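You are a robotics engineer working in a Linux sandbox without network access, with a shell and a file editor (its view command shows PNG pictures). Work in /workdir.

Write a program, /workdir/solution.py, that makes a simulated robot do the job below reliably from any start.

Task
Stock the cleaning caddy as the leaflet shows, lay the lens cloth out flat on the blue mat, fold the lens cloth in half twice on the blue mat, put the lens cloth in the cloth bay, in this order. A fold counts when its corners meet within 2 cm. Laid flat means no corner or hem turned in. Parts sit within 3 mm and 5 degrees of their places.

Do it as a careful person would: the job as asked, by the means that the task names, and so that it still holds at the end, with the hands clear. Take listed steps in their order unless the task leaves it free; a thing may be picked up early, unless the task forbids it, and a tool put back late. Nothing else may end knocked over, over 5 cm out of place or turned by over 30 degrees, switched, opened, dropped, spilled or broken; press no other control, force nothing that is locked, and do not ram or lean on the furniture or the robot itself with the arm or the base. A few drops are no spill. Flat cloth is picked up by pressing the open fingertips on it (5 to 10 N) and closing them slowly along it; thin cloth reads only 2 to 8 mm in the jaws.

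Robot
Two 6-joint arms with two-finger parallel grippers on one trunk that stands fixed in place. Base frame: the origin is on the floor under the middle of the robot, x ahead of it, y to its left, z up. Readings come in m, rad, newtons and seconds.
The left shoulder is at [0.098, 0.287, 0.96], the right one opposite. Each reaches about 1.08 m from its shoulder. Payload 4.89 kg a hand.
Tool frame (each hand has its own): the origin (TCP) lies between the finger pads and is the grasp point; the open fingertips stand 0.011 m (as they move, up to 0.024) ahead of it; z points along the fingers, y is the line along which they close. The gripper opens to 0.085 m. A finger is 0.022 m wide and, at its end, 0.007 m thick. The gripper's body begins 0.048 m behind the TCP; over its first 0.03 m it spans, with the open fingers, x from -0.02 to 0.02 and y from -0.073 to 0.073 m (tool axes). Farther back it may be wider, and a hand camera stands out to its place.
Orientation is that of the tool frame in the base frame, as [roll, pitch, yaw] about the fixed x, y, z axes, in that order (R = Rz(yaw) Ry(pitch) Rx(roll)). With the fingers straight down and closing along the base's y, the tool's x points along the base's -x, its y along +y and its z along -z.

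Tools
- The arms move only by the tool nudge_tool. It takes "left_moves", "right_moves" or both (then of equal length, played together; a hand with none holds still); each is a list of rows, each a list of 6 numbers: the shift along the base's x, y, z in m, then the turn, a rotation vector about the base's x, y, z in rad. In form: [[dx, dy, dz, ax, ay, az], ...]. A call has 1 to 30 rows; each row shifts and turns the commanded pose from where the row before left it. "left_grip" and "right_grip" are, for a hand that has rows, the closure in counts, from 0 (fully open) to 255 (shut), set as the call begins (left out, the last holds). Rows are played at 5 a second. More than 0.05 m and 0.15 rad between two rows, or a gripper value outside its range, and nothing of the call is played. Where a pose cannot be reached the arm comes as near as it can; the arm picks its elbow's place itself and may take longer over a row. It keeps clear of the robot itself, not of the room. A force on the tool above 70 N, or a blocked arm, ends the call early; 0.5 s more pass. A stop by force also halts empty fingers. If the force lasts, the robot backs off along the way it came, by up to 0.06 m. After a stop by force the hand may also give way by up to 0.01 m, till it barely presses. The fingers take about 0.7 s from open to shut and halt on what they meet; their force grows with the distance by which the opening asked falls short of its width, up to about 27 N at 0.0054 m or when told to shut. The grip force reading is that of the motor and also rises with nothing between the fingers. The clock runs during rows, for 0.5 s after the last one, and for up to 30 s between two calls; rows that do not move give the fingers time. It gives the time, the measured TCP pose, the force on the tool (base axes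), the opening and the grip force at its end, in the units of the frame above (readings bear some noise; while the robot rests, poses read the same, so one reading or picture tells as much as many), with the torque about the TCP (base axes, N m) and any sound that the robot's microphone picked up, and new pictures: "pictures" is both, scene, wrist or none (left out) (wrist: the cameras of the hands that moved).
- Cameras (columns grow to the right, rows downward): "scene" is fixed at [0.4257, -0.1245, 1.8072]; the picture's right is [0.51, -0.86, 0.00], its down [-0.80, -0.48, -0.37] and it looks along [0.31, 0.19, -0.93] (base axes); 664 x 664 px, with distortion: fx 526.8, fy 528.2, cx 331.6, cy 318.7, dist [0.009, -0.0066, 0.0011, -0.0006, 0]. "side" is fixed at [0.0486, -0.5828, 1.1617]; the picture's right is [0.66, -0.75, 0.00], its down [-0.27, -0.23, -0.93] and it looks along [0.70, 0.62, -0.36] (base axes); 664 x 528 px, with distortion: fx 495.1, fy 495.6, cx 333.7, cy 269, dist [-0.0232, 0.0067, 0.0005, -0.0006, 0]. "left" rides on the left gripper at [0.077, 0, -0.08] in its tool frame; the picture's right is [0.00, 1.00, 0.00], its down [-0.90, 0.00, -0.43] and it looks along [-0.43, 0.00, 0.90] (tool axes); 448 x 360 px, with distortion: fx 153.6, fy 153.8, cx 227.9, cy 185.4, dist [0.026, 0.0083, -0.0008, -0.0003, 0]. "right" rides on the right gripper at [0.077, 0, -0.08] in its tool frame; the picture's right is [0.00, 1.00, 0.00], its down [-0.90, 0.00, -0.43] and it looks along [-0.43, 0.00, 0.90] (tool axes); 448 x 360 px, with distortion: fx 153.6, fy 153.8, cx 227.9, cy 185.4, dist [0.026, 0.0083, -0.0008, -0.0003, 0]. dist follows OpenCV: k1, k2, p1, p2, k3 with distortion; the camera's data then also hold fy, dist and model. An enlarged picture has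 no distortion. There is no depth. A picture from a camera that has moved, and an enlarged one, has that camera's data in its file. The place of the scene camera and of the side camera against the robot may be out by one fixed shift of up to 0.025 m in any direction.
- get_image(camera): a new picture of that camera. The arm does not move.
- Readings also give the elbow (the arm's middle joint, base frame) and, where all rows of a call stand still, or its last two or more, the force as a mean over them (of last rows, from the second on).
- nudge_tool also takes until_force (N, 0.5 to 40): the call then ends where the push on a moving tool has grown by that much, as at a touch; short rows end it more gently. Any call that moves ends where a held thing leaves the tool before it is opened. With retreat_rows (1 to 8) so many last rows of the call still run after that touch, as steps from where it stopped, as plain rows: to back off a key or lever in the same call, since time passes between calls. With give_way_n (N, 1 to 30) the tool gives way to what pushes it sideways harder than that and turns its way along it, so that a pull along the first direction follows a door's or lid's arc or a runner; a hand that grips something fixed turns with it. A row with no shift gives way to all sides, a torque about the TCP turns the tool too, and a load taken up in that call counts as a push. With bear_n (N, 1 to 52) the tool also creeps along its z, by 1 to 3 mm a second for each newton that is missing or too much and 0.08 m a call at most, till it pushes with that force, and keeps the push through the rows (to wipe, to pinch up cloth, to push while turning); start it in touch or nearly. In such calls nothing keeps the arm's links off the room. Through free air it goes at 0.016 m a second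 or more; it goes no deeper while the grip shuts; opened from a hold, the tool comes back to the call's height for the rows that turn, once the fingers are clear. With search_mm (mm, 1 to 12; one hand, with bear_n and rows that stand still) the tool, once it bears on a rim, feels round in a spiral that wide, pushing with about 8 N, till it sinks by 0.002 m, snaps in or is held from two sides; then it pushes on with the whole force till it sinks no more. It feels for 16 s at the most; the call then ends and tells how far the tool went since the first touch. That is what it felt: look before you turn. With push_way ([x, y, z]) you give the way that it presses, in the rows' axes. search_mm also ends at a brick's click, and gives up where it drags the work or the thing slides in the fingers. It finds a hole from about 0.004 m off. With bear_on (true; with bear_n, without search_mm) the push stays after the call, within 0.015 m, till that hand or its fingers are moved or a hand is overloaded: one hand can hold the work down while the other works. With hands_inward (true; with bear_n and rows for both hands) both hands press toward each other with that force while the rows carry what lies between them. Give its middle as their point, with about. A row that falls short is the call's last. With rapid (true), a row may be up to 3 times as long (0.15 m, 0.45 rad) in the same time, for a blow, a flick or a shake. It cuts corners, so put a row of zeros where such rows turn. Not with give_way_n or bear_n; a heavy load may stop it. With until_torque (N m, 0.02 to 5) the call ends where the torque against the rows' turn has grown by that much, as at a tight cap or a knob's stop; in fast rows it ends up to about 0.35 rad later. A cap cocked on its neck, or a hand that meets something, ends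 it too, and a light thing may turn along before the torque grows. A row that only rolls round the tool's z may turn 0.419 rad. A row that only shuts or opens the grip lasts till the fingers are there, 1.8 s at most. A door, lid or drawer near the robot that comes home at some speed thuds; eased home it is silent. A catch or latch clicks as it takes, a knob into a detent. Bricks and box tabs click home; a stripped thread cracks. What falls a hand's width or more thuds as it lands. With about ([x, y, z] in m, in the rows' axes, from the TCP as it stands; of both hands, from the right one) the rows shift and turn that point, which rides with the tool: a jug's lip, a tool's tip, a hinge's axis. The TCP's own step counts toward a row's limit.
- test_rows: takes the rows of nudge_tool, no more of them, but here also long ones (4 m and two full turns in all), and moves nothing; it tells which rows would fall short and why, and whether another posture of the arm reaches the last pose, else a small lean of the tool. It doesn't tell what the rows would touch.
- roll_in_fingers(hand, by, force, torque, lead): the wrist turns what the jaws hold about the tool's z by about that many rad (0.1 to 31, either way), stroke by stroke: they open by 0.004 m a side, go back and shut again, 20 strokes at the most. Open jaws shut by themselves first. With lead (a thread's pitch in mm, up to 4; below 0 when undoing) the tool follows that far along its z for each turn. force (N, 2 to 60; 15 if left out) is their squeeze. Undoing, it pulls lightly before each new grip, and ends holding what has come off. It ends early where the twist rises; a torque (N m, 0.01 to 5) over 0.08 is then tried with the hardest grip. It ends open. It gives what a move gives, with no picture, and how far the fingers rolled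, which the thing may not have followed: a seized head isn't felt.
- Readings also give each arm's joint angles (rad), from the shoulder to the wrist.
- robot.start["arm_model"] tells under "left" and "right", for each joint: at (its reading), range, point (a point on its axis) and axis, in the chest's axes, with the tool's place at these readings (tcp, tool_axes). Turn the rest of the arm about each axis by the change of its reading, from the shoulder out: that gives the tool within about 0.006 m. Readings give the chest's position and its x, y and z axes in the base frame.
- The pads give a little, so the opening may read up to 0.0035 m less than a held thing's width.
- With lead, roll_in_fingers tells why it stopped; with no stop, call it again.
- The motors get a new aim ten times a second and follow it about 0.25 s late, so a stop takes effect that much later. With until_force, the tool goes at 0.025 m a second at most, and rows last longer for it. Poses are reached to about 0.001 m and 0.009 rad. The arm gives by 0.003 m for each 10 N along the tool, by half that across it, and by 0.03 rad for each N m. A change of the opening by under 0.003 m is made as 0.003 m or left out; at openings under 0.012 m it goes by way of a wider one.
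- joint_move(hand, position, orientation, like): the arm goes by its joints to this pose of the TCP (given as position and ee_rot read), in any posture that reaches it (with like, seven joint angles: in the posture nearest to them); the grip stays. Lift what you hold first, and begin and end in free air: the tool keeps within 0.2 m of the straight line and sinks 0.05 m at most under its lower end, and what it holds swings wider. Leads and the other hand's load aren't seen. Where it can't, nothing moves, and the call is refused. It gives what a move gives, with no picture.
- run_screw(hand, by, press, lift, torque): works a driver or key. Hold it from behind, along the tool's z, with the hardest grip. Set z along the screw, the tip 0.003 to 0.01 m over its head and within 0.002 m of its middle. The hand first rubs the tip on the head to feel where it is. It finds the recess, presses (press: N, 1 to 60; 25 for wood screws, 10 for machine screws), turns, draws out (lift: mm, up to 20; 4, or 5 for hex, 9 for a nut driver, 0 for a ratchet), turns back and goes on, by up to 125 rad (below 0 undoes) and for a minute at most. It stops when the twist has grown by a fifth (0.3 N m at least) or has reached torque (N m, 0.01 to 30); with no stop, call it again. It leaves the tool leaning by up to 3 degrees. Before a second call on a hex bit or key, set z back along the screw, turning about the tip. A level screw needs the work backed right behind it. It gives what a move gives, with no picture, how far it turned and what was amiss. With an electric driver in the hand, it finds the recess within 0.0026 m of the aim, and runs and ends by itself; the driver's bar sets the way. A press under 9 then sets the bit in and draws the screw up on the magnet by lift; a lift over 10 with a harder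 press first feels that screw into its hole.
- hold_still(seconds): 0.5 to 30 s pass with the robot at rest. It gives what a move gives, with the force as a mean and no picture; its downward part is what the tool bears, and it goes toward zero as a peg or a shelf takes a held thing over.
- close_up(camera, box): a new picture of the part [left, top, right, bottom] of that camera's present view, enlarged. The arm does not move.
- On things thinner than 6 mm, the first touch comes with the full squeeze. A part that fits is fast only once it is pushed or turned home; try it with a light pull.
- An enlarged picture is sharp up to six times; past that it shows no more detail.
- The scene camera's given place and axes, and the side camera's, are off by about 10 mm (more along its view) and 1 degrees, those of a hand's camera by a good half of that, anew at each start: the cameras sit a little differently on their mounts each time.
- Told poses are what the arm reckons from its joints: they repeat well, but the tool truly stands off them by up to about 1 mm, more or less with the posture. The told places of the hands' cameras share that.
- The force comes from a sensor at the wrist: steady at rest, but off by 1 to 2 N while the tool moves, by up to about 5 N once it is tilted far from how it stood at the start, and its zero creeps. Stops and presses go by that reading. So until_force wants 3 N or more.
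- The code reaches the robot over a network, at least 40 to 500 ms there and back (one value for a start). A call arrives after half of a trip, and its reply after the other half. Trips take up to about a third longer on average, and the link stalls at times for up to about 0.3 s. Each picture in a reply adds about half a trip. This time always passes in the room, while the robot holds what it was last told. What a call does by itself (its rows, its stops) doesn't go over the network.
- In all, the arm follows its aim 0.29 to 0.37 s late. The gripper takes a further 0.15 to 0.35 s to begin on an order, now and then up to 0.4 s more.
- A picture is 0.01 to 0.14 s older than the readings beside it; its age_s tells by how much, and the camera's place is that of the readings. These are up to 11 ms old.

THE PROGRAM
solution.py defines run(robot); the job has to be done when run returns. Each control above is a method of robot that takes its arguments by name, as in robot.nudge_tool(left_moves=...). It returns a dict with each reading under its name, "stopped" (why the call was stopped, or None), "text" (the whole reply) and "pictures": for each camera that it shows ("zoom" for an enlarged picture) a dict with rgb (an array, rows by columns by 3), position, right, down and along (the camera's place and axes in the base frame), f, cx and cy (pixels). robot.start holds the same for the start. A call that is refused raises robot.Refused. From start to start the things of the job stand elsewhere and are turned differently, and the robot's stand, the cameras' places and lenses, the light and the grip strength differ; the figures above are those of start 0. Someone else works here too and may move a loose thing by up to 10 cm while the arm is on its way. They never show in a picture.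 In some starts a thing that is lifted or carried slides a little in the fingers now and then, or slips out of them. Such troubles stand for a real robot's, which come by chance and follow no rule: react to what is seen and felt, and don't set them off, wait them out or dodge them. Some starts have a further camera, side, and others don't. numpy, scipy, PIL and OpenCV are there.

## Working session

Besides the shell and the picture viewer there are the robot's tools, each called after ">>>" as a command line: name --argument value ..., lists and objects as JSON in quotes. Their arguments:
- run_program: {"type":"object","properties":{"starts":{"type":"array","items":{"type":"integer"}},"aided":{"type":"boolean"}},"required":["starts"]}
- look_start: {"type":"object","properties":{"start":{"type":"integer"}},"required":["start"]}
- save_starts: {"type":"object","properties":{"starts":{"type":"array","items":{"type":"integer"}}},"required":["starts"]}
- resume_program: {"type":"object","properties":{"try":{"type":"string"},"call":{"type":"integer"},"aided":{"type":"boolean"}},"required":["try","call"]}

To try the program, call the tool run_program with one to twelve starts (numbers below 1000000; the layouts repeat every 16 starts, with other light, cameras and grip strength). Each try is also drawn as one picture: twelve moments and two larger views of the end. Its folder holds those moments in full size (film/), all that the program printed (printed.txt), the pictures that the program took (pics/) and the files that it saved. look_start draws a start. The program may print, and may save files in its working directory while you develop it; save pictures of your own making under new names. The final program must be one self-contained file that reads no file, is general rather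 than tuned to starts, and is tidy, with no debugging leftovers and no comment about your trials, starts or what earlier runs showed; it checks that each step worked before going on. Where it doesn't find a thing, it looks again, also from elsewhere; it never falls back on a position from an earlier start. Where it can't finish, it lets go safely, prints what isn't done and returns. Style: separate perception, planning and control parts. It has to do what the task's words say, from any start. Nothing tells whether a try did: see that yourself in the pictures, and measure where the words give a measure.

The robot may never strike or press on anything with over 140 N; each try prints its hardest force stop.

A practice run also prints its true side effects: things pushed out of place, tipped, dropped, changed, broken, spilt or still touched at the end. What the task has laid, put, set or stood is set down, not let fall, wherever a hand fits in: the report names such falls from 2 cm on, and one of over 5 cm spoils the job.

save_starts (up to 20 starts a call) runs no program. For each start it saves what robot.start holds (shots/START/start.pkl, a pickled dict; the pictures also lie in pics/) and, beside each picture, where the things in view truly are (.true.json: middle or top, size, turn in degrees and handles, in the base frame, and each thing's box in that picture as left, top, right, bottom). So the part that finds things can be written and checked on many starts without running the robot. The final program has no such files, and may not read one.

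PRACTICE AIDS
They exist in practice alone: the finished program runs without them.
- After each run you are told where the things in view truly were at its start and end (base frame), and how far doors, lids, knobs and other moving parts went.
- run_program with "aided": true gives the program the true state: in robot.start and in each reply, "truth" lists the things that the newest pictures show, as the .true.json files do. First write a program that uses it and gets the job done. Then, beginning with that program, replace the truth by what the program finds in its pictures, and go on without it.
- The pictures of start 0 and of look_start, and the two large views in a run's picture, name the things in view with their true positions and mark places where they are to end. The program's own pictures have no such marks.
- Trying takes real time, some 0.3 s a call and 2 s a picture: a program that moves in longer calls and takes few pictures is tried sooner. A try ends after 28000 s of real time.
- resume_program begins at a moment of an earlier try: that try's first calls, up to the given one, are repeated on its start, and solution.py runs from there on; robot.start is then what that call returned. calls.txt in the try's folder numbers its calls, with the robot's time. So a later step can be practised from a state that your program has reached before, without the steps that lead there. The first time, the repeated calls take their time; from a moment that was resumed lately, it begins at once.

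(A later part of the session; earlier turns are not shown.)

```bash
cd /workdir && cat src/u_cloth.py src/o_cloth.py
```

```text
# ---------------------------------------------------------------- the job: handling the cloth

def look_at_cloth(bench, layers=1):
    """The cloth as the scene camera shows it; if it does not, as a hand's camera does."""
    body, z = bench.body, bench.mat[3] + layers * CLOTH_THICKNESS
    for _ in range(2):
        rough = find_cloth(body.view("scene"), z)
        cloth = rough and find_cloth(body.view("scene", rough.middle, 0.27), z)
        if cloth:
            return cloth
    for hand in HANDS:
        cloth = None if holds(body, hand) else find_cloth(bench.look_down(hand, bench.point(-0.1, 0.3 * SIDE[hand])), z)
        if cloth and bench.on_bench(cloth.middle):
            return cloth
    raise Trouble("the lens cloth was not found")


def survey_cloth(bench, layers=1):
    bench.body.park()
    cloth = look_at_cloth(bench, layers); shot(bench,cloth)
    return cloth


def sight_corners(bench, hand, point, radius):
    """The cloth's corners round a point, from two looks of a hand's camera."""
    body, views = bench.body, []
    point, height = at(point, bench.height + 0.01), 0.13 + 0.9 * radius
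    for side in (1, -1):
        aside = side * SIDE[hand] * 0.25 * height * heading(arm_bearing(hand, point) + np.pi / 2)
        body.move({hand: [lookout(hand, point - aside, height)]}, {hand: 0.04}, rest=1)
        views.append(body.view(hand, point, radius))
    corners=find_corners(views, point[2]); cors(corners,views); return corners


def holds(body, hand):
    return 0.001 < body.opening(hand) < 0.015


def both_hold(body):
    return all(holds(body, hand) for hand in HANDS)


def come_over(body, poses, opening):
    return body.move({hand: [tips_at(hand, pose.tip + UP * 0.09, pose.yaw, pose.lean), pose.raised(0.025)]
                      for hand, pose in poses.items()}, dict.fromkeys(poses, opening), rest=1)


def pinch(body, poses, opening):
    """Press the open fingertips on the cloth and close them along it."""
    body.move({hand: [pose.raised(0.003 - tip_setback(opening))] for hand, pose in poses.items()},
              dict.fromkeys(poses, opening), step=0.02)
    body.stay(poses, 5, bear_n=7, push_way=DOWN)
    body.stay(poses, 2, dict.fromkeys(poses, 0.0), bear_n=7, push_way=DOWN)
    log('pinch',[body.opening(hand) for hand in poses])
    return all(holds(body, hand) for hand in poses)


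def pinch_span(body, cloth, span, opening):
    """Pinch the cloth with both hands, if it still lies where it was seen."""
    poses = {hand: on_fingertips(pose) for hand, pose in span.poses(level=True).items()}
    log('span',span.middle,'%.2f %.3f'%(span.angle,span.width),workable(poses),[p.lean[:2] for p in poses.values()])
    if not workable(poses) or come_over(body, poses, opening) or not cloth.unmoved(body.view("left"), span.tip("left")):
        return False
    if pinch(body, poses, opening):
        return True
    let_go(body, HANDS)
    return False


def take_corner(bench, hand, corner):
    """Close the jaws across a corner, a little lower each time, so that they catch the top layer alone."""
    body = bench.body
    depth, first, least = PAR['corner'][hand]
    pose = corner_grip(hand, corner, depth)
    if come_over(body, {hand: pose}, 0.04):
        return False
    room = 2 * pose.tip[2] - on_fingertips(pose).tip[2] - bench.floor(corner.point)
    for drop in np.arange(first, min(first + 0.008, room), 0.0012):
        body.move({hand: [pose.raised(-drop)]}, {hand: 0.04}, step=0.015, rest=1)
        body.jaws({hand: 0.02})
        body.jaws({hand: 0.0})
        log('   squeeze',hand,'%.4f'%drop,body.tip(hand),body.opening(hand))
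        if body.opening(hand) > least:
            break
        body.jaws({hand: 0.04})
    else:
        body.move({hand: [pose.raised(0.01)]}, {hand: 0.03})
        pinch(body, {hand: corner_grip(hand, corner, 0.024).raised(CLOTH_THICKNESS - room)}, 0.03)
    body.move({hand: [pose.raised(0.02)]}, step=0.015)
    return holds(body, hand)


def span_now(body):
    span = Span.between(*map(body.tip, HANDS))
    return replace(span, twists=np.array([body.pose(hand).yaw - span.angle for hand in HANDS]))


def follow(body, stops, step=0.03):
    """Take the cloth through some spans; tells whether both hands still have it."""
    poses = [span.poses() for span in spans_along(stops, step)]
    stopped = body.move({hand: [both[hand] for both in poses] for hand in HANDS}, step=1.2 * step)
    if stopped: log('follow',stopped[:60])
    return not stopped and both_hold(body)


def draw_taut(body, span, most):
    """Part the hands till the cloth pulls at them; gives the span a little short of that."""
    count = int(min(30, (most - span.width) / 0.003))
    if count > 0:
        body.shift({hand: span.outward(hand) * 0.0015 * count for hand in HANDS}, count, until_force=4)
    log('taut %.3f'%span_now(body).width,[body.opening(h) for h in HANDS]); cl('hang')
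    return replace(span, width=span_now(body).width - 0.006)


def hang(body, span, length, angle):
    """Lift the pinched cloth till it hangs free and taut, with the hands' line turned to an angle; None if that fails."""
    now = span_now(body)
    span = replace(now, width=now.width - 0.003, splay=span.splay)
    top = replace(span.shifted(UP * (length + 0.03)), angle=angle)
    if follow(body, [span, span.shifted(UP * (length + 0.02)), top], 0.025):
        return draw_taut(body, top, span.width + 0.025)
    return None


def lay_down(body, top, end, direction, length, height, drag=0.0):
    """From where the cloth hangs, draw it over the mat to the span's end place."""
    way = [replace(end.shifted(shift), tilt=share * end.tilt) for shift, share in trail(direction, length, height, drag)]
    if not both_hold(body) or not follow(body, [top, *way[:-1]]):
        return False
    body.move({hand: [on_fingertips(pose)] for hand, pose in way[-1].poses().items()}, step=0.01)
    return True


def let_go(body, hands, away=np.zeros(3), opening=0.035):
    body.stay(hands, 2, dict.fromkeys(hands, opening))
    poses = {hand: body.pose(hand) for hand in hands}
    body.move({hand: [pose.shifted(away * 0.015 + UP * 0.025), tips_at(hand, pose.tip + UP * 0.09, pose.yaw, pose.lean)]
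               for hand, pose in poses.items()}, step=0.025)


def trail_out(bench, hand):
    """Let the cloth hang from one hand and draw it out over the mat to the left, still holding it."""
    body, end = bench.body, bench.point(-0.07, 0.25 + 0.05 * SIDE[hand])
    body.park([other for other in HANDS if other != hand])
    now = body.pose(hand)
    yaw = -SIDE[hand] * np.pi / 2
    way = [tips_at(hand, end + shift, yaw, leaning(SIDE[hand] * LEFT, 0.8 * share)) for shift, share in trail(LEFT, 0.41, 0.02)]
    body.move({hand: [tips_at(hand, at(now.tip, way[0].tip[2]), now.yaw), way[0]]}, step=0.035, rest=4)
    body.move({hand: way[1:]}, step=0.03)


def put_cloth_down(bench):
    """Lay whatever still hangs from the hands on the mat, and let go."""
    body = bench.body
    if both_hold(body):
        span = span_now(body)
        low = replace(span, middle=bench.point(-0.05, 0, 0.025), angle=np.pi / 2)
        follow(body, [span, span.shifted(UP * 0.05), replace(low, middle=at(low.middle, span.middle[2] + 0.05)), low])
    held = [hand for hand in HANDS if holds(body, hand)]
    if len(held) == 1:
        trail_out(bench, *held)
    if held:
        let_go(body, held)


# ---------------------------------------------------------------- the job: laying the cloth flat

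def take_first_corner(bench, point, radius, rank):
    """The left hand takes the corner round a point that ranks highest; gives it, or None."""
    rough = max(sight_corners(bench, "left", point, radius), key=rank, default=None)
    close = rough and [corner for corner in sight_corners(bench, "left", rough.point, 0.05) if norm(corner.point - rough.point) < 0.015]
    if not close:
        return None
    corner = replace(rough, point=at(close[0].point, (close[0].point[2] + rough.point[2]) / 2), inward=close[0].inward)
    return corner if take_corner(bench, "left", corner) else None


def turn_back(body, corner):
    """Draw the flap that the left hand holds back over its fold, which bares the next corner."""
    now = body.pose("left")
    start, way = at(now.tip, corner.point[2]), corner.unfolded
    body.move({"left": [tips_at("left", start + way * share + UP * height, now.yaw, leaning(way, lean))
                        for share, height, lean in ((0.4, 0.06, 0.35), (0.8, 0.04, 0.7), (1.15, 0.012, 0.9))]}, step=0.02)


def take_next_corner(bench, cloth, distance, notch):
    """The right hand takes the corner about that far from the left hand, with at least that notch; gives it, or None."""
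    held = bench.body.tip("left")

    def best(corners):
        corners = [corner for corner in corners if abs(norm(corner.point - held) - distance) < 0.035 and corner.notch >= notch]
        return max(corners, key=lambda corner: min(corner.notch, 1) - corner.angle - 10 * abs(norm(corner.point - held) - distance), default=None)

    cors([cloth.corner(index) for index in cloth.tips],None)
    rough = best(map(cloth.corner, cloth.tips))
    corner = rough and (best(sight_corners(bench, "right", rough.point, 0.07)) or best(sight_corners(bench, "right", rough.point, 0.1)))
    return corner if corner and take_corner(bench, "right", corner) else None


def lay_by_corners(bench, corners):
    """Lift the cloth by the two corners in the hands, untwisting it, and lay it on the mat from the near edge on."""
    body, span = bench.body, span_now(bench.body)
    yaws = np.array([body.pose(hand).yaw + corner_turn(hand, corner) for hand, corner in zip(HANDS, corners)])
    top = Span(bench.point(-0.12, 0, CLOTH + 0.033), np.pi / 2, 0.255, yaws - np.pi / 2)
    if follow(body, [span, replace(span.shifted(UP * 0.08), width=min(span.width, top.width)), top]):
        top = draw_taut(body, top, CLOTH)
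        if lay_down(body, top, replace(top, middle=bench.point(0.128, 0, CLOTH_THICKNESS)), AHEAD, 0.29, 0.004):
            let_go(body, HANDS, AHEAD)


def open_heap(bench, cloth):
    """Get two neighbouring corners of a heap into the hands and lay the cloth out by them."""
    body, second = bench.body, None
    first = take_first_corner(bench, cloth.middle, 0.19, lambda corner: min(corner.notch, 1) + 50 * corner.point[2])
    if first and first.turned and norm(first.unfolded) < 0.2 and not PAR.pop('skip',0):
        turn_back(body, first)
        second = holds(body, "left") and take_next_corner(bench, look_at_cloth(bench), 0.22, 0.45)
    for _ in range(4):
        if second or not holds(body, "left"):
            break
        trail_out(bench, "left")
        cloth = look_at_cloth(bench); shot(bench,cloth)
        tail = max(cloth.outline, key=lambda point: norm(point - body.tip("left")))
        log('tail',tail,norm(tail - body.tip("left")))
        if norm(tail - body.tip("left")) > 0.375:
            first = replace(first, inward=-np.pi / 2, notch=0.0)
            second = take_next_corner(bench, cloth, 0.275, -np.inf)
        else:
            let_go(body, ["left"], LEFT)
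            first = take_first_corner(bench, tail, 0.07, lambda corner: -norm(corner.point - tail))
    if second and both_hold(body):
        lay_by_corners(bench, (first, second))


def lay_again(bench, cloth):
    """Take a cloth that lies nearly flat by one hem and lay it anew, from the far edge on."""
    body, span = bench.body, hem_span(cloth)
    top = pinch_span(body, cloth, span, 0.045) and hang(body, span, 0.29, np.pi / 2)
    if top and lay_down(body, top, replace(top, middle=bench.point(-0.125, 0, CLOTH_THICKNESS), tilt=-0.8), -AHEAD, 0.28, 0.004):
        let_go(body, HANDS, -AHEAD, 0.03)


def on_mat(bench, cloth):
    return abs(local(cloth.outline, bench.mat)[:, :2]).max() < MAT / 2 + 0.002


def lay_flat(bench):
    for _ in range(7):
        cloth = survey_cloth(bench)
        if cloth.flat and on_mat(bench, cloth) and not PAR.pop('again',0):
            return cloth
        (lay_again if cloth.spread > 0.7 else open_heap)(bench, cloth)
        put_cloth_down(bench)
    raise Trouble("the lens cloth does not lie flat")


# ---------------------------------------------------------------- the job: folding the cloth and putting it away

def fold_once(bench, cloth, hems):
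    """Lift the cloth by its middle line and lay it down doubled, with the open hems toward the left (1) or the right (-1)."""
    body, span, way = bench.body, first_crease(cloth), -hems * LEFT
    top = pinch_span(body, cloth, span, PAR['w1']) and hang(body, span, 0.13, np.pi - 0.06)
    end = top and replace(top, middle=bench.point(-0.02, -0.05 - 0.09 * hems, CLOTH_THICKNESS), tilt=-hems * PAR['t1'])
    if top and lay_down(body, top, end, way, 0.13, 0.012, PAR['drag1']):
        let_go(body, HANDS, way)


def fold_again(bench, cloth, hems):
    """The same across the first fold; the cloth ends on the mat's left half with its new crease toward the robot."""
    body, span = bench.body, second_crease(cloth, hems)
    top = pinch_span(body, cloth, span, PAR['w2']) and hang(body, span, 0.13, np.pi / 2)
    end = top and replace(top, middle=bench.point(-0.13, 0.085, CLOTH_THICKNESS), tilt=-PAR['t2'])
    if top and lay_down(body, top, end, -AHEAD, 0.13, 0.014, PAR['drag2']):
        let_go(body, HANDS, -AHEAD)


def fold_twice(bench):
    """Lay the cloth flat and fold it. A fold that did not get going is tried again; after a bad one it is laid flat anew."""
    for _ in range(3):
        cloth = lay_flat(bench)
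        hems = 1 if cloth.bulge(-AHEAD) > cloth.bulge(AHEAD) else -1
        for _ in range(5):
            if cloth.flat:
                fold_once(bench, cloth, hems)
            elif cloth.folded(1) and on_mat(bench, cloth):
                fold_again(bench, cloth, hems)
            else:
                break
            put_cloth_down(bench)
            cloth = survey_cloth(bench)
        if cloth.folded(2) and on_mat(bench, cloth):
            return
    raise Trouble("the lens cloth is not folded twice")


def scoop_up(bench, cloth):
    """Take both ends of the last crease from the side and lift the folded cloth till it hangs; gives the span, or None."""
    body, opening = bench.body, PAR['w3']
    span = crease_scoop(cloth, bench.mat[3], opening)
    before = span.shifted(-span.ahead * 0.035).poses()
    if come_over(body, before, opening) or not cloth.unmoved(body.view("left"), span.tip("left")):
        return None
    body.move({hand: [before[hand], pose] for hand, pose in span.poses().items()}, step=0.01, rest=1)
    body.jaws(dict.fromkeys(HANDS, opening / 2))
    body.jaws(dict.fromkeys(HANDS, 0.0))
    log('scooped',[body.opening(h) for h in HANDS])
    if not both_hold(body):
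        let_go(body, HANDS, -AHEAD)
        return None
    span = replace(span_now(body), tilt=span.tilt)
    top = replace(span, middle=at(span.middle + span.ahead * 0.11, bench.mat[3] + 0.2), tilt=0.0)
    way = [span, replace(span.shifted(span.ahead * 0.03 + UP * 0.06), tilt=span.tilt / 2), top]
    return top if follow(body, way, 0.025) else None


def lay_in_bay(bench, top):
    """Lower the hanging cloth's hems into the bay at the wells' side and lay it toward the far wall."""
    body, caddy = bench.body, bench.caddy
    way = unit(caddy.point(0, -1) - caddy.point(0, 0))
    floor = caddy.point(0, BAY_MIDDLE, CADDY_HEIGHT - BAY_FLOOR - CLOTH_THICKNESS)
    end = replace(top, middle=floor + way * PAR['end3'], angle=bearing(way) % (2 * np.pi) - np.pi / 2, tilt=-PAR['t3'])
    over = replace(end, middle=at(floor - way * 0.05, top.middle[2]), tilt=0.0)
    inside = replace(over, middle=at(over.middle, floor[2] + 0.16))
    if follow(body, [top, over, inside], 0.025) and lay_down(body, inside, end, way, 0.13, 0.014):
        log('bay',[body.force(h) for h in HANDS])
        let_go(body, HANDS, opening=0.028)


def in_bay(caddy, cloth):
    beyond = abs(local(cloth.outline, caddy.pose)[:, :2] - [0, BAY_MIDDLE]) - np.array(BAY) / 2
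    log('beyond',beyond.max(0))
    return beyond.max() < 0.008


def put_away(bench):
    """Draw the caddy beside the folded cloth, where both hands reach its bay, and lay the cloth in."""
    body = bench.body
    bench.look_for_caddy()
    move_caddy(body, bench, np.array([*bench.point(-0.045, -0.13)[:2], bench.mat[2] - np.pi / 2]), 0.02)
    for _ in range(3):
        cloth = survey_cloth(bench, 3)
        bench.look_for_caddy()
        if in_bay(bench.caddy, cloth):
            return
        top = cloth.folded(2) and caddy_gap(bench.caddy.pose, cloth.outline) > 0 and scoop_up(bench, cloth)
        if top:
            lay_in_bay(bench, top)
        put_cloth_down(bench)
    raise Trouble("the lens cloth is not in its bay")

# ---------------------------------------------------------------- planning: hands on the cloth

@dataclass
class Span:
    """The line between the two hands' fingertips, and how the hands stand to it."""
    middle: np.ndarray
    angle: float        # of the way from the right hand to the left
    width: float
    twists: np.ndarray = field(default_factory=lambda: np.array([-np.pi, 0.0]))     # the hands' yaws, less the angle
    tilt: float = 0.0   # of both hands, toward `ahead`
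    splay: np.ndarray = field(default_factory=lambda: np.zeros(2))      # the least that each hand leans outward

    @classmethod
    def between(cls, left, right):
        return cls((left + right) / 2, np.pi / 2 + wrap(bearing(left - right) - np.pi / 2), norm(left - right))

    @property
    def ahead(self):
        return heading(self.angle - np.pi / 2)

    def outward(self, hand):
        return SIDE[hand] * heading(self.angle)

    def tip(self, hand):
        return self.middle + self.outward(hand) * self.width / 2

    def shifted(self, shift):
        return replace(self, middle=self.middle + shift)

    def toward(self, other, share):
        return Span(*(a + share * (b - a) for a, b in zip(vars(self).values(), vars(other).values())))

    def poses(self, level=False):
        """Both hands' poses, leant apart as far as keeps the arms clear of each other."""
        for spread in np.arange(0, 0.61, 0.04):
            poses = {hand: unwound(hand, tips_at(hand, self.tip(hand), self.angle + twist,
                                                 leaning(self.outward(hand), max(spread, splay)) + leaning(self.ahead, self.tilt), level))
                     for hand, twist, splay in zip(HANDS, self.twists, self.splay)}
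            if arms_apart(poses) > 0.005:
                break
        return poses


def unwound(hand, pose):
    return replace(pose, yaw=pose.yaw - 1.01 * overwound(hand, pose))


def spans_along(stops, step=0.03):
    """Spans at small steps from each stop to the next."""
    return [a.toward(b, share) for a, b in zip(stops, stops[1:])
            for share in np.linspace(0, 1, int(max(norm(b.middle - a.middle) / step, abs(b.angle - a.angle) / 0.12)) + 2)[1:]]


def on_fingertips(pose):
    """The pose raised so far that the fingertips' lower edge, not their middle, is at its place."""
    return pose.raised(abs(pose.axes[2, :2]) @ [FINGER / 2, 0.007])


def workable(poses):
    return all(in_reach(hand, pose) for hand, pose in poses.items()) and arms_apart(poses) > -0.005


def lookout(hand, point, height):
    """The pose that has the hand's camera about that high over a point, on the far side of the fingers."""
    yaw = arm_bearing(hand, point) - SIDE[hand] * 2.6
    return unwound(hand, tips_at(hand, point + UP * (height - 0.1) + heading(yaw) * 0.077, yaw))


def corner_turn(hand, corner):
    """How far a hand has to turn a corner so that the cloth trails flat behind hands that go away from the robot."""
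    short = wrap(bearing([-1, -SIDE[hand]]) - corner.inward)
    if not corner.turned:
        return short
    flap = wrap(corner.inward + corner.side * np.pi / 4 + np.pi)
    return -2 * flap + wrap(short + 2 * flap)


def corner_grip(hand, corner, depth):
    """The pose in which the jaws close across a corner, up to a depth, with room in the wrist's range to turn it after."""
    inward, winding = heading(corner.inward), corner_turn(hand, corner)
    poses = [tips_at(hand, corner.point + inward * 0.012, usable_yaw(hand, corner.point, corner.inward + half), level=True)
             for half in (0, np.pi)]
    pose = min(poses, key=lambda pose: 9 * (not in_reach(hand, pose)) + abs(pose.yaw + SIDE[hand] * 1.2)
               + 9 * abs(overwound(hand, replace(pose, yaw=pose.yaw + winding))))
    for _ in range(3):
        edge = pose.axes[:, 0] * np.sign(pose.axes[:, 0] @ inward) * FINGER / 2
        pose = tips_at(hand, corner.point + inward * depth - edge + UP * min(edge[2], 0), pose.yaw, level=True)
    return pose


def trail(direction, length, height, drag=0.0):
    """The way that lays down what hangs by that length: shifts from its end, each with the share of the hand's last tilt."""
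    return [(UP * up - direction * back, share) for back, up, share in
            ((length + 0.02 + drag, length + 0.03, 0), (length + 0.01 + 0.8 * drag, length, 0), (length, length - 0.03, 0),
             (0.045, 0.037, 1), (0.005, height + 0.01, 1), (0, height, 1))]


def side_axes(side):
    """The directions along a side of the cloth, counter-clockwise, and across it into the cloth."""
    along = unit(side[-len(side) // 6] - side[len(side) // 6])
    return along, np.cross(UP, along)


def hem_span(cloth):
    """Where to take a cloth that lies nearly flat: at both ends of its best hem within reach."""
    spans = []
    for direction in (-AHEAD, LEFT, -LEFT):
        side = cloth.side(direction)
        along, inward = side_axes(side)
        ends = [cloth.edge(end + way * 0.03 + inward * 0.02, -way) + way * 0.014 for end, way in ((side[0], along), (side[-1], -along))]
        span = Span.between(*(cloth.edge(end, -inward) + inward * 0.008 for end in ends))
        folds = sum((norm(cloth.folds - end) < 0.04).sum() for end in ends)
        spans.append((span.width - 0.0002 * folds - 0.02 * abs(direction[1]) - (not workable(span.poses(level=True))), span))
    return max(spans, key=lambda scored: scored[0])[1]


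def first_crease(cloth):
    """Where to pinch the flat cloth for its first fold: just inside the middles of the two side hems."""
    tips = []
    for hand in HANDS:
        side = cloth.side(SIDE[hand] * LEFT)
        near, far = sorted((side[0], side[-1]), key=lambda end: end[0])
        inward = np.cross(UP, unit(side[-1] - side[0]))
        middle = near + unit(far - near) * (max(norm(far - near) / 2, 0.147) + PAR['bias'][hand])
        tips.append(cloth.edge(middle + inward * 0.03, -inward) + inward * 0.016)
    return Span.between(*tips)


def second_crease(cloth, hems):
    """Where to pinch for the second fold, with the open hems toward the left (1) or the right (-1).

    The hand at the hems leans outward and bears on the strip of the lower layer that stands out, so that it takes both layers.
    """
    opened, creased = cloth.side(hems * LEFT), cloth.side(-hems * LEFT)
    outward = np.cross(unit(0.7 * (opened[-1] - opened[0]) + 0.3 * (creased[0] - creased[-1])), UP)
    middle = (opened[0] + opened[-1]) / 2 + AHEAD * PAR['shift2']
    outward = about_z(hems * PAR['skew2']) @ outward
    hem, crease = cloth.edge(middle, outward), cloth.edge(middle, -outward)
    inset = np.clip(norm(hem - crease) - 0.145, 0.003, 0.009)
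    log('   inset %.4f'%inset,'outward',outward)
    tips = hem - outward * (inset + FINGER / 2), crease + outward * PAR['far_in']
    return replace(Span.between(*tips[::hems]), splay=np.array([0.35, PAR['splay_o']])[::hems])


def crease_scoop(cloth, floor, opening):
    """The span in which the hands, leant toward the robot, have both ends of the last crease between their fingers."""
    side, tilt = cloth.side(-AHEAD), PAR['th']
    along, inward = side_axes(side)
    middle = cloth.edge(side.mean(axis=0), -inward) + inward * 0.02
    ends = [cloth.edge(cloth.edge(middle, way) - way * 0.016, -inward) for way in (-along, along)]
    height = floor + (opening / 2 + 0.007) * np.sin(tilt) + 0.0005
    return replace(Span.between(*(at(end + inward * (PAR['ins'] + opening / 2 * np.cos(tilt)), height) for end in ends)), tilt=-tilt)
```

```bash
cd /workdir && cat src/a_head.py src/b_things.py src/c_geom.py src/h_cloth.py src/m_arm.py src/s_control.py
```

```text
"""Stock the cleaning caddy, lay the lens cloth flat, fold it twice and put it in the cloth bay.

The file has five parts: the things of the job, geometry, perception, planning, and control with the job's steps.
"""
from dataclasses import dataclass, field, replace
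from functools import cache, cached_property, partial
from itertools import product

import cv2
import numpy as np
from scipy.ndimage import maximum_filter1d, uniform_filter1d
from scipy.optimize import least_squares
from scipy.sparse import csgraph, csr_matrix
from scipy.spatial.transform import Rotation

# ---------------------------------------------------------------- the robot and the things of the job

HANDS = ("left", "right")
SIDE = {"left": 1, "right": -1}
UPPER_ARM, FOREARM = 0.425, 0.392
STROKE = 0.085          # the widest opening of the jaws
FINGER = 0.022          # a finger's width
TIP = 0.023             # the shut fingertips, ahead of the TCP
PAD_END = 0.0095        # the end of an open pad's face, ahead of the TCP
MOUNT_ERROR = {"scene": [0.015, 0.015, 0.02] + [0.015] * 3,
               "left": [0.005] * 3 + [0.008] * 3,
               "right": [0.005] * 3 + [0.008] * 3}

BENCH_HEIGHT = 0.74     # a first guess; the height that counts is measured
MAT = 0.38
MAT_THICKNESS = 0.002
LEAFLET = [(x, y, 0.3) for x in (0.235, 0.4) for y in (-0.3, 0.3)]    # its room behind the mat
CLOTH = 0.30
CLOTH_THICKNESS = 0.0025

CADDY = (0.20, 0.33)    # its own y runs from the cloth bay to the wells
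CADDY_HEIGHT = 0.030
BAY = (0.192, 0.1895)
BAY_MIDDLE = -0.0663
BAY_FLOOR = 0.004
WELL_DEPTH = 0.025


@dataclass(frozen=True)
class Kind:
    """A part for the caddy. Its shape is a stack of convex pieces, each a colour and rings of (height, radius)."""
    name: str
    well: tuple             # its place in the caddy's frame, as the leaflet shows it
    pieces: tuple
    grip_height: float      # of the fingertips over its foot
    grip_width: float
    length: float = 0.0     # of a box, along its own y; the radii are then half its thickness

    @property
    def height(self):
        return self.pieces[-1][1][-1][0]

    @property
    def radius(self):
        return max(radius for _, rings in self.pieces for _, radius in rings)


def bottle(colour):
    return ((colour, ((0, 0.018), (0.029, 0.018))), ("white", ((0.029, 0.018), (0.060, 0.018))),
            (colour, ((0.060, 0.018), (0.064, 0.018), (0.075, 0.010))), ("white", ((0.075, 0.010), (0.091, 0.0097))))


KINDS = (   # in the leaflet's order
    Kind("air blower", (0.064, 0.131), (
        ("red", ((0.006, 0.018), (0.015, 0.022), (0.028, 0.024), (0.048, 0.024), (0.060, 0.0225), (0.074, 0.0155),
                 (0.0835, 0.006))), ("black", ((0.0835, 0.004), (0.122, 0.0015)))), 0.086, 0.007),
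    Kind("rinse bottle", (0.0, 0.133), bottle("white"), 0.036, 0.036),
    Kind("lens cleaner bottle", (-0.066, 0.133), bottle("blue"), 0.036, 0.036),
    Kind("loupe", (0.028, 0.071), (
        ("black", ((0, 0.021), (0.030, 0.021), (0.038, 0.016))), ("black", ((0.038, 0.016), (0.0545, 0.0158))),
        ("glass", ((0.0545, 0.0115), (0.055, 0.0115)))), 0.036, 0.032),
    Kind("lens brush", (-0.024, 0.071), (
        ("orange", ((0, 0.012), (0.051, 0.012), (0.060, 0.009))), ("metal", ((0.060, 0.009), (0.070, 0.009))),
        ("grey", ((0.070, 0.009), (0.088, 0.012), (0.094, 0.0105)))), 0.034, 0.024),
    Kind("swab tube", (-0.072, 0.071), (
        ("green", ((0, 0.015), (0.030, 0.015))), ("white", ((0.030, 0.015), (0.062, 0.015))),
        ("green", ((0.062, 0.015), (0.070, 0.015))), ("white", ((0.070, 0.0155), (0.084, 0.0153)))), 0.046, 0.031),
    Kind("lens tissue pack", (0.0783, 0.0645), (("purple", ((0, 0.011), (0.072, 0.011))),), 0.040, 0.022, 0.056),
)


# ---------------------------------------------------------------- geometry

AHEAD, LEFT, UP = np.eye(3)


def turn(vector):
    return Rotation.from_rotvec(np.asarray(vector, float)).as_matrix()


def about_z(angle):
    c, s = np.cos(angle), np.sin(angle)
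    return np.array([[c, -s, 0.0], [s, c, 0.0], [0.0, 0.0, 1.0]])


def heading(angle):
    return np.array([np.cos(angle), np.sin(angle), 0.0])


def bearing(vector):
    return np.arctan2(vector[1], vector[0])


def wrap(angle, half=np.pi):
    return (angle + half) % (2 * half) - half


def norm(vector):
    return np.linalg.norm(vector, axis=-1)


def unit(vector):
    vector = np.asarray(vector, float)
    return vector / np.maximum(norm(vector), 1e-12)[..., None]


def at(point, z):
    """The point's x and y at height z."""
    return np.array([point[0], point[1], z])


def placed(points, pose, z=0.0):
    """Points of a thing's own frame in the base frame; pose is (x, y, yaw)."""
    return np.asarray(points, float) @ about_z(pose[2]).T + [pose[0], pose[1], z]


def local(points, pose, z=0.0):
    return (np.asarray(points, float) - [pose[0], pose[1], z]) @ about_z(pose[2])


def circle(x, y, radius, z, count):
    angles = np.arange(count) * 2 * np.pi / count
    return np.column_stack([x + radius * np.cos(angles), y + radius * np.sin(angles), np.full(count, z)])


def rectangle(x, y, size, z):
    return np.array([[x + i * size[0] / 2, y + j * size[1] / 2, z] for i, j in ((-1, -1), (1, -1), (1, 1), (-1, 1))])


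def along_outline(corners, step):
    """Points spread along a closed polygon, and its direction at each."""
    points, directions = [], []
    for a, b in zip(corners, np.roll(corners, -1, axis=0)):
        count = max(1, int(round(norm(b - a) / step)))
        points.append(a + np.outer((np.arange(count) + 0.5) / count, b - a))
        directions.append(np.tile(unit(b - a), (count, 1)))
    return np.vstack(points), np.vstack(directions)

# ---------------------------------------------------------------- perception: the cloth

class Plan:
    """A view laid out on a level plane, a millimetre a cell; rows run along x and columns along y."""
    CELL = 0.001

    def __init__(self, view, middle, radius):
        steps = np.arange(-radius, radius, self.CELL)
        self.origin = middle - [radius, radius, 0]
        pixels = view.pixel(middle + np.stack(np.meshgrid(steps, steps, [0], indexing="ij"), axis=-1)[:, :, 0])
        self.rgb = view.sample(pixels) * view.shows(pixels)[..., None]

    def points(self, cells):
        return self.origin + self.CELL * np.column_stack([cells, np.zeros(len(cells))])


def yellow(rgb):
    red, green, blue = np.moveaxis(cv2.GaussianBlur(rgb, (0, 0), 1.0), -1, 0)
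    return ((np.minimum(red, green) - blue) / (red + green + blue + 20) > 0.15) & (green > 0.68 * red)


def evenly(outline, step):
    """A closed outline, smoothed, counter-clockwise and with its points one step apart."""
    outline = uniform_filter1d(outline, 3, axis=0, mode="wrap")
    if np.cross(outline, np.roll(outline, -1, axis=0))[:, 2].sum() < 0:
        outline = outline[::-1]
    closed = np.vstack([outline, outline[:1]])
    lengths = np.r_[0, np.cumsum(norm(np.diff(closed, axis=0)))]
    return np.column_stack([np.interp(np.arange(0, lengths[-1], step), lengths, c) for c in closed.T])


@dataclass
class Corner:
    """A sharp place of the cloth's outline."""
    point: np.ndarray
    inward: float       # the direction that halves it
    angle: float
    notch: float        # how sharply the outline bends in beside it, as it does where one layer lies across another
    side: int           # 1 if the notch follows it counter-clockwise round the cloth, else -1
    unfolded: np.ndarray    # the shift that would take it back over the next edge, if that is the fold of its flap

    @property
    def turned(self):
        return self.notch > 0.6


class Cloth:
    """The cloth as it shows from above: its outline, and the lines of shade that folds draw on it."""
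    STEP = 0.002

    def __init__(self, plan, cells):
        self.outline = evenly(plan.points(cells), self.STEP)
        mask = cv2.fillPoly(np.zeros(plan.rgb.shape[:2], np.uint8), [cells[:, ::-1].astype(np.int32)], 1)
        self.middle = plan.points(np.argwhere(mask)).mean(axis=0)
        self.spread = mask.sum() * plan.CELL ** 2 / CLOTH ** 2
        inner = cv2.erode(mask, np.ones((5, 5), np.uint8)).astype(np.float32)
        light = np.log(plan.rgb[..., :2].mean(axis=-1) + 10).astype(np.float32) * inner
        fine, coarse = (cv2.GaussianBlur(light, (0, 0), size) / (cv2.GaussianBlur(inner, (0, 0), size) + 1e-6) for size in (2, 12))
        self.shade = (coarse - fine) * inner
        self.folds = plan.points(np.argwhere(self.shade > 0.07))

    def bends(self, length):
        """How far the outline turns at each point, over a length to either side; above 0 at a corner, below at a notch."""
        count = round(length / self.STEP)
        before, after = self.outline - np.roll(self.outline, count, axis=0), np.roll(self.outline, -count, axis=0) - self.outline
        return wrap(bearing(after.T) - bearing(before.T))

    def at(self, index):
        return np.take(self.outline, index, axis=0, mode="wrap")

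    @cached_property
    def tips(self):
        """The outline's sharp places, as indices."""
        bends = self.bends(0.01)
        return np.flatnonzero((bends > 0.8) & (bends == maximum_filter1d(bends, 11, mode="wrap")))

    def corner(self, index):
        bends = self.bends(0.008)
        runs = {side: 1 + ((side * (self.tips - index) - 1) % len(self.outline)).min() for side in (1, -1)}
        notches = {side: -np.take(bends, index + side * np.arange(min(runs[side], 13)), mode="wrap").min() for side in runs}
        side = max(notches, key=notches.get)
        point, end = self.at(index), index - side * min(runs[-side], 75)
        across = np.cross(UP, unit(self.at(end - side * 40) - self.at(end - side * 5)))
        before, after = (unit(self.at(index + k * 5) - self.at(index + k)) for k in (-1, 1))
        return Corner(point, bearing(before + after), np.arccos(before @ after), notches[side], side,
                      2 * across * ((self.at(end - side * 5) - point) @ across))

    @cached_property
    def corners(self):
        """The four points of the outline that span the most, as indices in the outline's order."""
        hull = np.sort(cv2.convexHull(self.outline[:, :2].astype(np.float32), returnPoints=False)[:, 0])
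        points = self.outline[hull]
        ways = points[None] - points[:, None]
        areas = np.cross(ways[:, :, None], ways[:, None])[..., 2]
        a, b = np.unravel_index(np.ptp(areas, axis=2).argmax(), ways.shape[:2])
        return np.sort(hull[[a, b, areas[a, b].argmin(), areas[a, b].argmax()]])

    @cached_property
    def sides(self):
        """The outline from each of the four corners to the next."""
        ends = [*self.corners, self.corners[0] + len(self.outline)]
        return [self.at(range(a, b + 1)) for a, b in zip(ends, ends[1:])]

    def side(self, direction):
        """The side that faces a direction."""
        return max(self.sides, key=lambda side: side.mean(axis=0) @ direction)

    def bulge(self, direction):
        """How far the middle of that side stands out from the line between its corners."""
        side = self.side(direction)
        return (side[len(side) // 2] - (side[0] + side[-1]) / 2) @ direction

    @cached_property
    def size(self):
        """The short and the long side of the smallest rectangle round it."""
        return np.sort(cv2.minAreaRect(self.outline[:, :2].astype(np.float32))[1])

    @property
    def flat(self):
        return self.spread > 0.9 and len(self.folds) < 300 and min(norm(side[0] - side[-1]) for side in self.sides) > 0.275

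    def folded(self, times):
        """Whether the outline is that of the cloth folded in half so many times."""
        excess = self.size - CLOTH / np.array([2, times])
        return -0.02 < excess.min() and excess.max() < 0.026 and self.spread * CLOTH ** 2 > 0.8 * self.size.prod()

    def unmoved(self, view, point):
        """Whether another view shows the cloth's edge near a point at the same place."""
        inward = np.cross(UP, unit(np.roll(self.outline, -3, axis=0) - np.roll(self.outline, 3, axis=0)))
        near, seen = norm(self.outline - point) < 0.06, yellow(view.rgb)
        inner, outer = (np.clip(view.pixel((self.outline + offset * inward)[near]), 0, view.size - 1).astype(int) for offset in (0.012, -0.015))
        log('   unmoved %.2f %.2f'%(seen[inner[:, 1], inner[:, 0]].mean(), seen[outer[:, 1], outer[:, 0]].mean()))
        return seen[inner[:, 1], inner[:, 0]].mean() - seen[outer[:, 1], outer[:, 0]].mean() > 0.25

    def edge(self, point, direction):
        """Where the way from a point along a direction last leaves the cloth."""
        offsets = self.outline - point
        aside = abs(offsets @ np.cross(UP, direction))
        return point + direction * (offsets @ direction)[aside <= max(self.STEP, aside.min())].max()


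def find_cloth(view, z):
    """The largest yellow patch that a view shows, taken to lie at a height, or None."""
    patches = blobs(yellow(view.rgb), 150)
    if not patches:
        return None
    points = view.on_plane(patches[0], z)
    plan = Plan(view, (points.min(axis=0) + points.max(axis=0)) / 2, min(0.3, np.ptp(points, axis=0).max() / 2 + 0.02))
    patches = blobs(yellow(plan.rgb), 1500)
    return Cloth(plan, patches[0][:, ::-1]) if patches else None


def find_corners(views, z):
    """The corners of the cloth that show in both of two views, each at its own height."""
    seen = []
    for view in views:
        cloth = find_cloth(view, z)
        seen.append([cloth.corner(index) for index in cloth.tips if view.shows(view.pixel(cloth.at(index)), 10)] if cloth else [])
    corners = []
    for a, b in product(*seen):
        rays = np.column_stack([views[0].place - a.point, b.point - views[1].place])
        shares = np.linalg.lstsq(rays, b.point - a.point, rcond=None)[0]
        point = a.point + shares[0] * rays[:, 0]
        miss = norm(rays @ shares - b.point + a.point)
        if miss < 0.004 and abs(wrap(a.inward - b.inward)) < 0.5 and -0.02 < point[2] - z < 0.05:
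            corners.append(replace(max(a, b, key=lambda corner: corner.notch), point=point,
                                   inward=a.inward + wrap(b.inward - a.inward) / 2, angle=(a.angle + b.angle) / 2))
    return corners


# ---------------------------------------------------------------- planning: poses and reach

FINGERS_DOWN = np.diag([-1.0, 1.0, -1.0])


@dataclass
class Pose:
    """A hand's pose: fingers down, turned by yaw (0: closing along y, camera toward the robot), then leant."""
    position: np.ndarray
    yaw: float
    lean: np.ndarray = field(default_factory=lambda: np.zeros(3))

    @property
    def axes(self):
        return turn(self.lean) @ about_z(self.yaw) @ FINGERS_DOWN

    @property
    def tip(self):
        return self.position + TIP * self.axes[:, 2]

    def shifted(self, shift):
        return Pose(self.position + shift, self.yaw, self.lean)

    def raised(self, height):
        return self.shifted(UP * height)

    def toward(self, other, share):
        return Pose(self.position + share * (other.position - self.position),
                    self.yaw + share * (other.yaw - self.yaw), self.lean + share * (other.lean - self.lean))


def leaning(direction, angle):
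    """The lean that tips the hand's body toward a direction."""
    return np.cross(UP, unit(direction)) * angle


def arm_root(hand):
    return np.array([0.06, 0.42 * SIDE[hand], 0.96])


def arm_bearing(hand, point):
    """The direction of the arm's plane when its wrist stands over the point."""
    way = (np.asarray(point)[:2] - arm_root(hand)[:2])
    return bearing(way) + SIDE[hand] * np.arcsin(min(1.0, 0.134 / norm(way)))


def usable_yaw(hand, point, yaw):
    """The same turn of the hand, counted from the middle of the wrist's range."""
    middle = arm_bearing(hand, point)
    return middle + wrap(yaw - middle)


def wrist_joints(hand, pose):
    """The forearm's end, the two wrist joints after it, and the direction of the arm's plane."""
    fingers = pose.axes[:, 2]
    second = pose.position - 0.242 * fingers
    plane = heading(arm_bearing(hand, second))
    across = np.cross(UP, plane)
    first = second - 0.1 * unit(np.cross(fingers, across))
    return first + 0.134 * SIDE[hand] * across, first, second, plane


def stretch(hand, pose):
    """How far the arm is stretched in a pose: 1 with a straight elbow."""
    return norm(wrist_joints(hand, pose)[0] - arm_root(hand)) / (UPPER_ARM + FOREARM)


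def arm_balls(hand, pose):
    """Middles and radii of balls that fill the arm from the elbow to the fingers."""
    end, first, second, plane = wrist_joints(hand, pose)
    way = end - arm_root(hand)
    length = norm(way)
    along = min(UPPER_ARM, (UPPER_ARM ** 2 - FOREARM ** 2 + length ** 2) / (2 * length))
    elbow = arm_root(hand) + unit(way) * along + np.cross(unit(way), np.cross(UP, plane)) * np.sqrt(UPPER_ARM ** 2 - along ** 2)
    x, y, z = pose.axes.T
    links = ((elbow, end, 0.05), (end, first + 0.1 * (first - end), 0.05), (first, second + 0.2 * (second - first), 0.05),
             (second, pose.position - 0.1 * z, 0.045), (pose.position - 0.07 * z - 0.05 * y, pose.position - 0.07 * z + 0.05 * y, 0.025),
             (pose.position - 0.08 * z, pose.position - 0.08 * z + 0.08 * x, 0.03))
    return np.vstack([np.linspace(a, b, 6) for a, b, _ in links]), np.repeat([radius for _, _, radius in links], 6)


def arms_apart(poses):
    """The gap between the two arms in these poses."""
    (left, left_radii), (right, right_radii) = (arm_balls(hand, poses[hand]) for hand in HANDS)
    return (norm(left[:, None] - right) - left_radii[:, None] - right_radii).min()


def overwound(hand, pose):
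    """How far a pose's yaw lies beyond the wrist's range."""
    roll = pose.yaw - bearing(wrist_joints(hand, pose)[3])
    return roll - np.clip(roll, -2.98, 2.98)


def in_reach(hand, pose):
    return stretch(hand, pose) < 0.975 and not overwound(hand, pose)


def tips_at(hand, tip, yaw, lean=(0.0, 0.0, 0.0), level=False):
    """The pose with the shut fingertips at a point, leant back only as far as the arm's reach demands.

    With `level` the added lean keeps both fingertips at one height.
    """
    back = arm_bearing(hand, tip)
    if level:
        back += wrap(yaw - back, np.pi / 2)
    for angle in np.arange(0, 1.45, 0.02):
        pose = Pose(np.asarray(tip, float), yaw, np.asarray(lean, float) + leaning(-heading(back), angle))
        pose = pose.shifted(-TIP * pose.axes[:, 2])
        if stretch(hand, pose) < 0.975:
            break
    return pose


def tip_setback(opening):
    """How far the fingertips stand behind their shut place at this opening."""
    return 0.011 * (opening / STROKE) ** 2.7


def parked(hand):
    return Pose(np.array([0.42, 0.5 * SIDE[hand], 1.05]), 0.0)


# ---------------------------------------------------------------- control: hands and cameras

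class Trouble(Exception):
    """A step that did not work and cannot be put right."""


class Body:
    """The robot's hands and cameras, with their newest readings."""

    def __init__(self, robot):
        self.robot = robot
        self.readings = dict(robot.start)
        self.mounts = {camera: np.zeros(6) for camera in MOUNT_ERROR}
        self.first_views = {camera: self.view(camera) for camera in self.mounts}

    def note(self, reply):
        self.readings.update({key: value for key, value in reply.items() if key.startswith(HANDS)})
        return reply

    def state(self, hand):
        axes = Rotation.from_euler("xyz", self.readings[hand + "_ee_rot"]).as_matrix()
        return HandState(np.array(self.readings[hand + "_position"], float), axes, self.opening(hand))

    def pose(self, hand):
        state = self.state(hand)
        across = np.cross(-UP, state.axes[:, 2])
        lean = unit(across) * np.arctan2(norm(across), -state.axes[2, 2])
        yaw = bearing(-(turn(-lean) @ state.axes)[:, 0])
        return Pose(state.position, usable_yaw(hand, state.position, yaw), lean)

    def tip(self, hand):
        return self.pose(hand).tip

    def opening(self, hand):
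        return self.readings[hand + "_opening"]

    def force(self, hand):
        return np.array(self.readings[hand + "_force"], float)

    def view(self, camera, point=None, radius=None):
        """A new picture; with a point, an enlarged one of what lies within the radius round it."""
        hand = self.state(camera) if camera in HANDS else None
        if point is None:
            picture = self.robot.get_image(camera=camera)["pictures"][camera]
        else:
            first = self.first_views[camera]
            if hand:
                point = first.hand.position + first.hand.axes @ hand.axes.T @ (point - hand.position)
            picture = self.robot.close_up(camera=camera, box=first.box(point, radius))["pictures"]["zoom"]
        return View(picture, self.mounts[camera], hand)

    def play(self, rows, openings=None, **options):
        """Play rows for one hand or both; gives the reason if they were stopped."""
        grips = {hand + "_grip": int(np.clip(round(255 * (1 - opening / STROKE)), 0, 255))
                 for hand, opening in (openings or {}).items()}
        for first in range(0, max(map(len, rows.values())), 30):
            moves = {hand + "_moves": np.asarray(part[first:first + 30], float).tolist() for hand, part in rows.items()}
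            reply = self.note(self.robot.nudge_tool(**moves, **grips, **options))
            if reply["stopped"]:
                return reply["stopped"]
        return None

    def rows_for(self, ways, step, spin):
        """Rows that take each hand through its list of poses, the hands in time with each other."""
        rows = {hand: [] for hand in ways}
        now = {hand: self.pose(hand) for hand in ways}
        for poses in zip(*ways.values()):
            goal = dict(zip(ways, poses))
            count = int(max(max(norm(goal[h].position - now[h].position) / step,
                                np.hypot(goal[h].yaw - now[h].yaw, norm(goal[h].lean - now[h].lean)) / spin)
                            for h in ways)) + 1
            for hand in ways:
                between = [now[hand].toward(goal[hand], k / count) for k in range(count + 1)]
                rows[hand] += [np.r_[b.position - a.position, Rotation.from_matrix(b.axes @ a.axes.T).as_rotvec()]
                               for a, b in zip(between, between[1:])]
            now = goal
        return rows

    def move(self, ways, openings=None, step=0.045, spin=0.14, rest=0, **options):
        """Take the hands through their poses; gives the reason if they did not get there."""
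        rows = self.rows_for(ways, step, spin)
        stopped = self.play({hand: part + [np.zeros(6)] * rest for hand, part in rows.items()}, openings, **options)
        if not stopped and any(norm(self.pose(hand).position - ways[hand][-1].position) > 0.015 for hand in ways):
            return "the arm fell short"
        return stopped

    def shift(self, shifts, count, openings=None, **options):
        rows = {hand: [np.r_[np.asarray(shift, float) / count, 0, 0, 0]] * count for hand, shift in shifts.items()}
        return self.play(rows, openings, **options)

    def stay(self, hands, count=1, openings=None, **options):
        return self.shift({hand: np.zeros(3) for hand in hands}, count, openings, **options)

    def jaws(self, openings):
        return self.stay(openings, 1, openings)

    def park(self, hands=HANDS):
        """Up, and back to where the arms hide nothing from the scene camera."""
        ways = {}
        for hand in hands:
            now = self.pose(hand)
            ways[hand] = [tips_at(hand, at(now.tip, max(now.tip[2], 0.93)), now.yaw, now.lean), parked(hand)]
        return self.move(ways)
```

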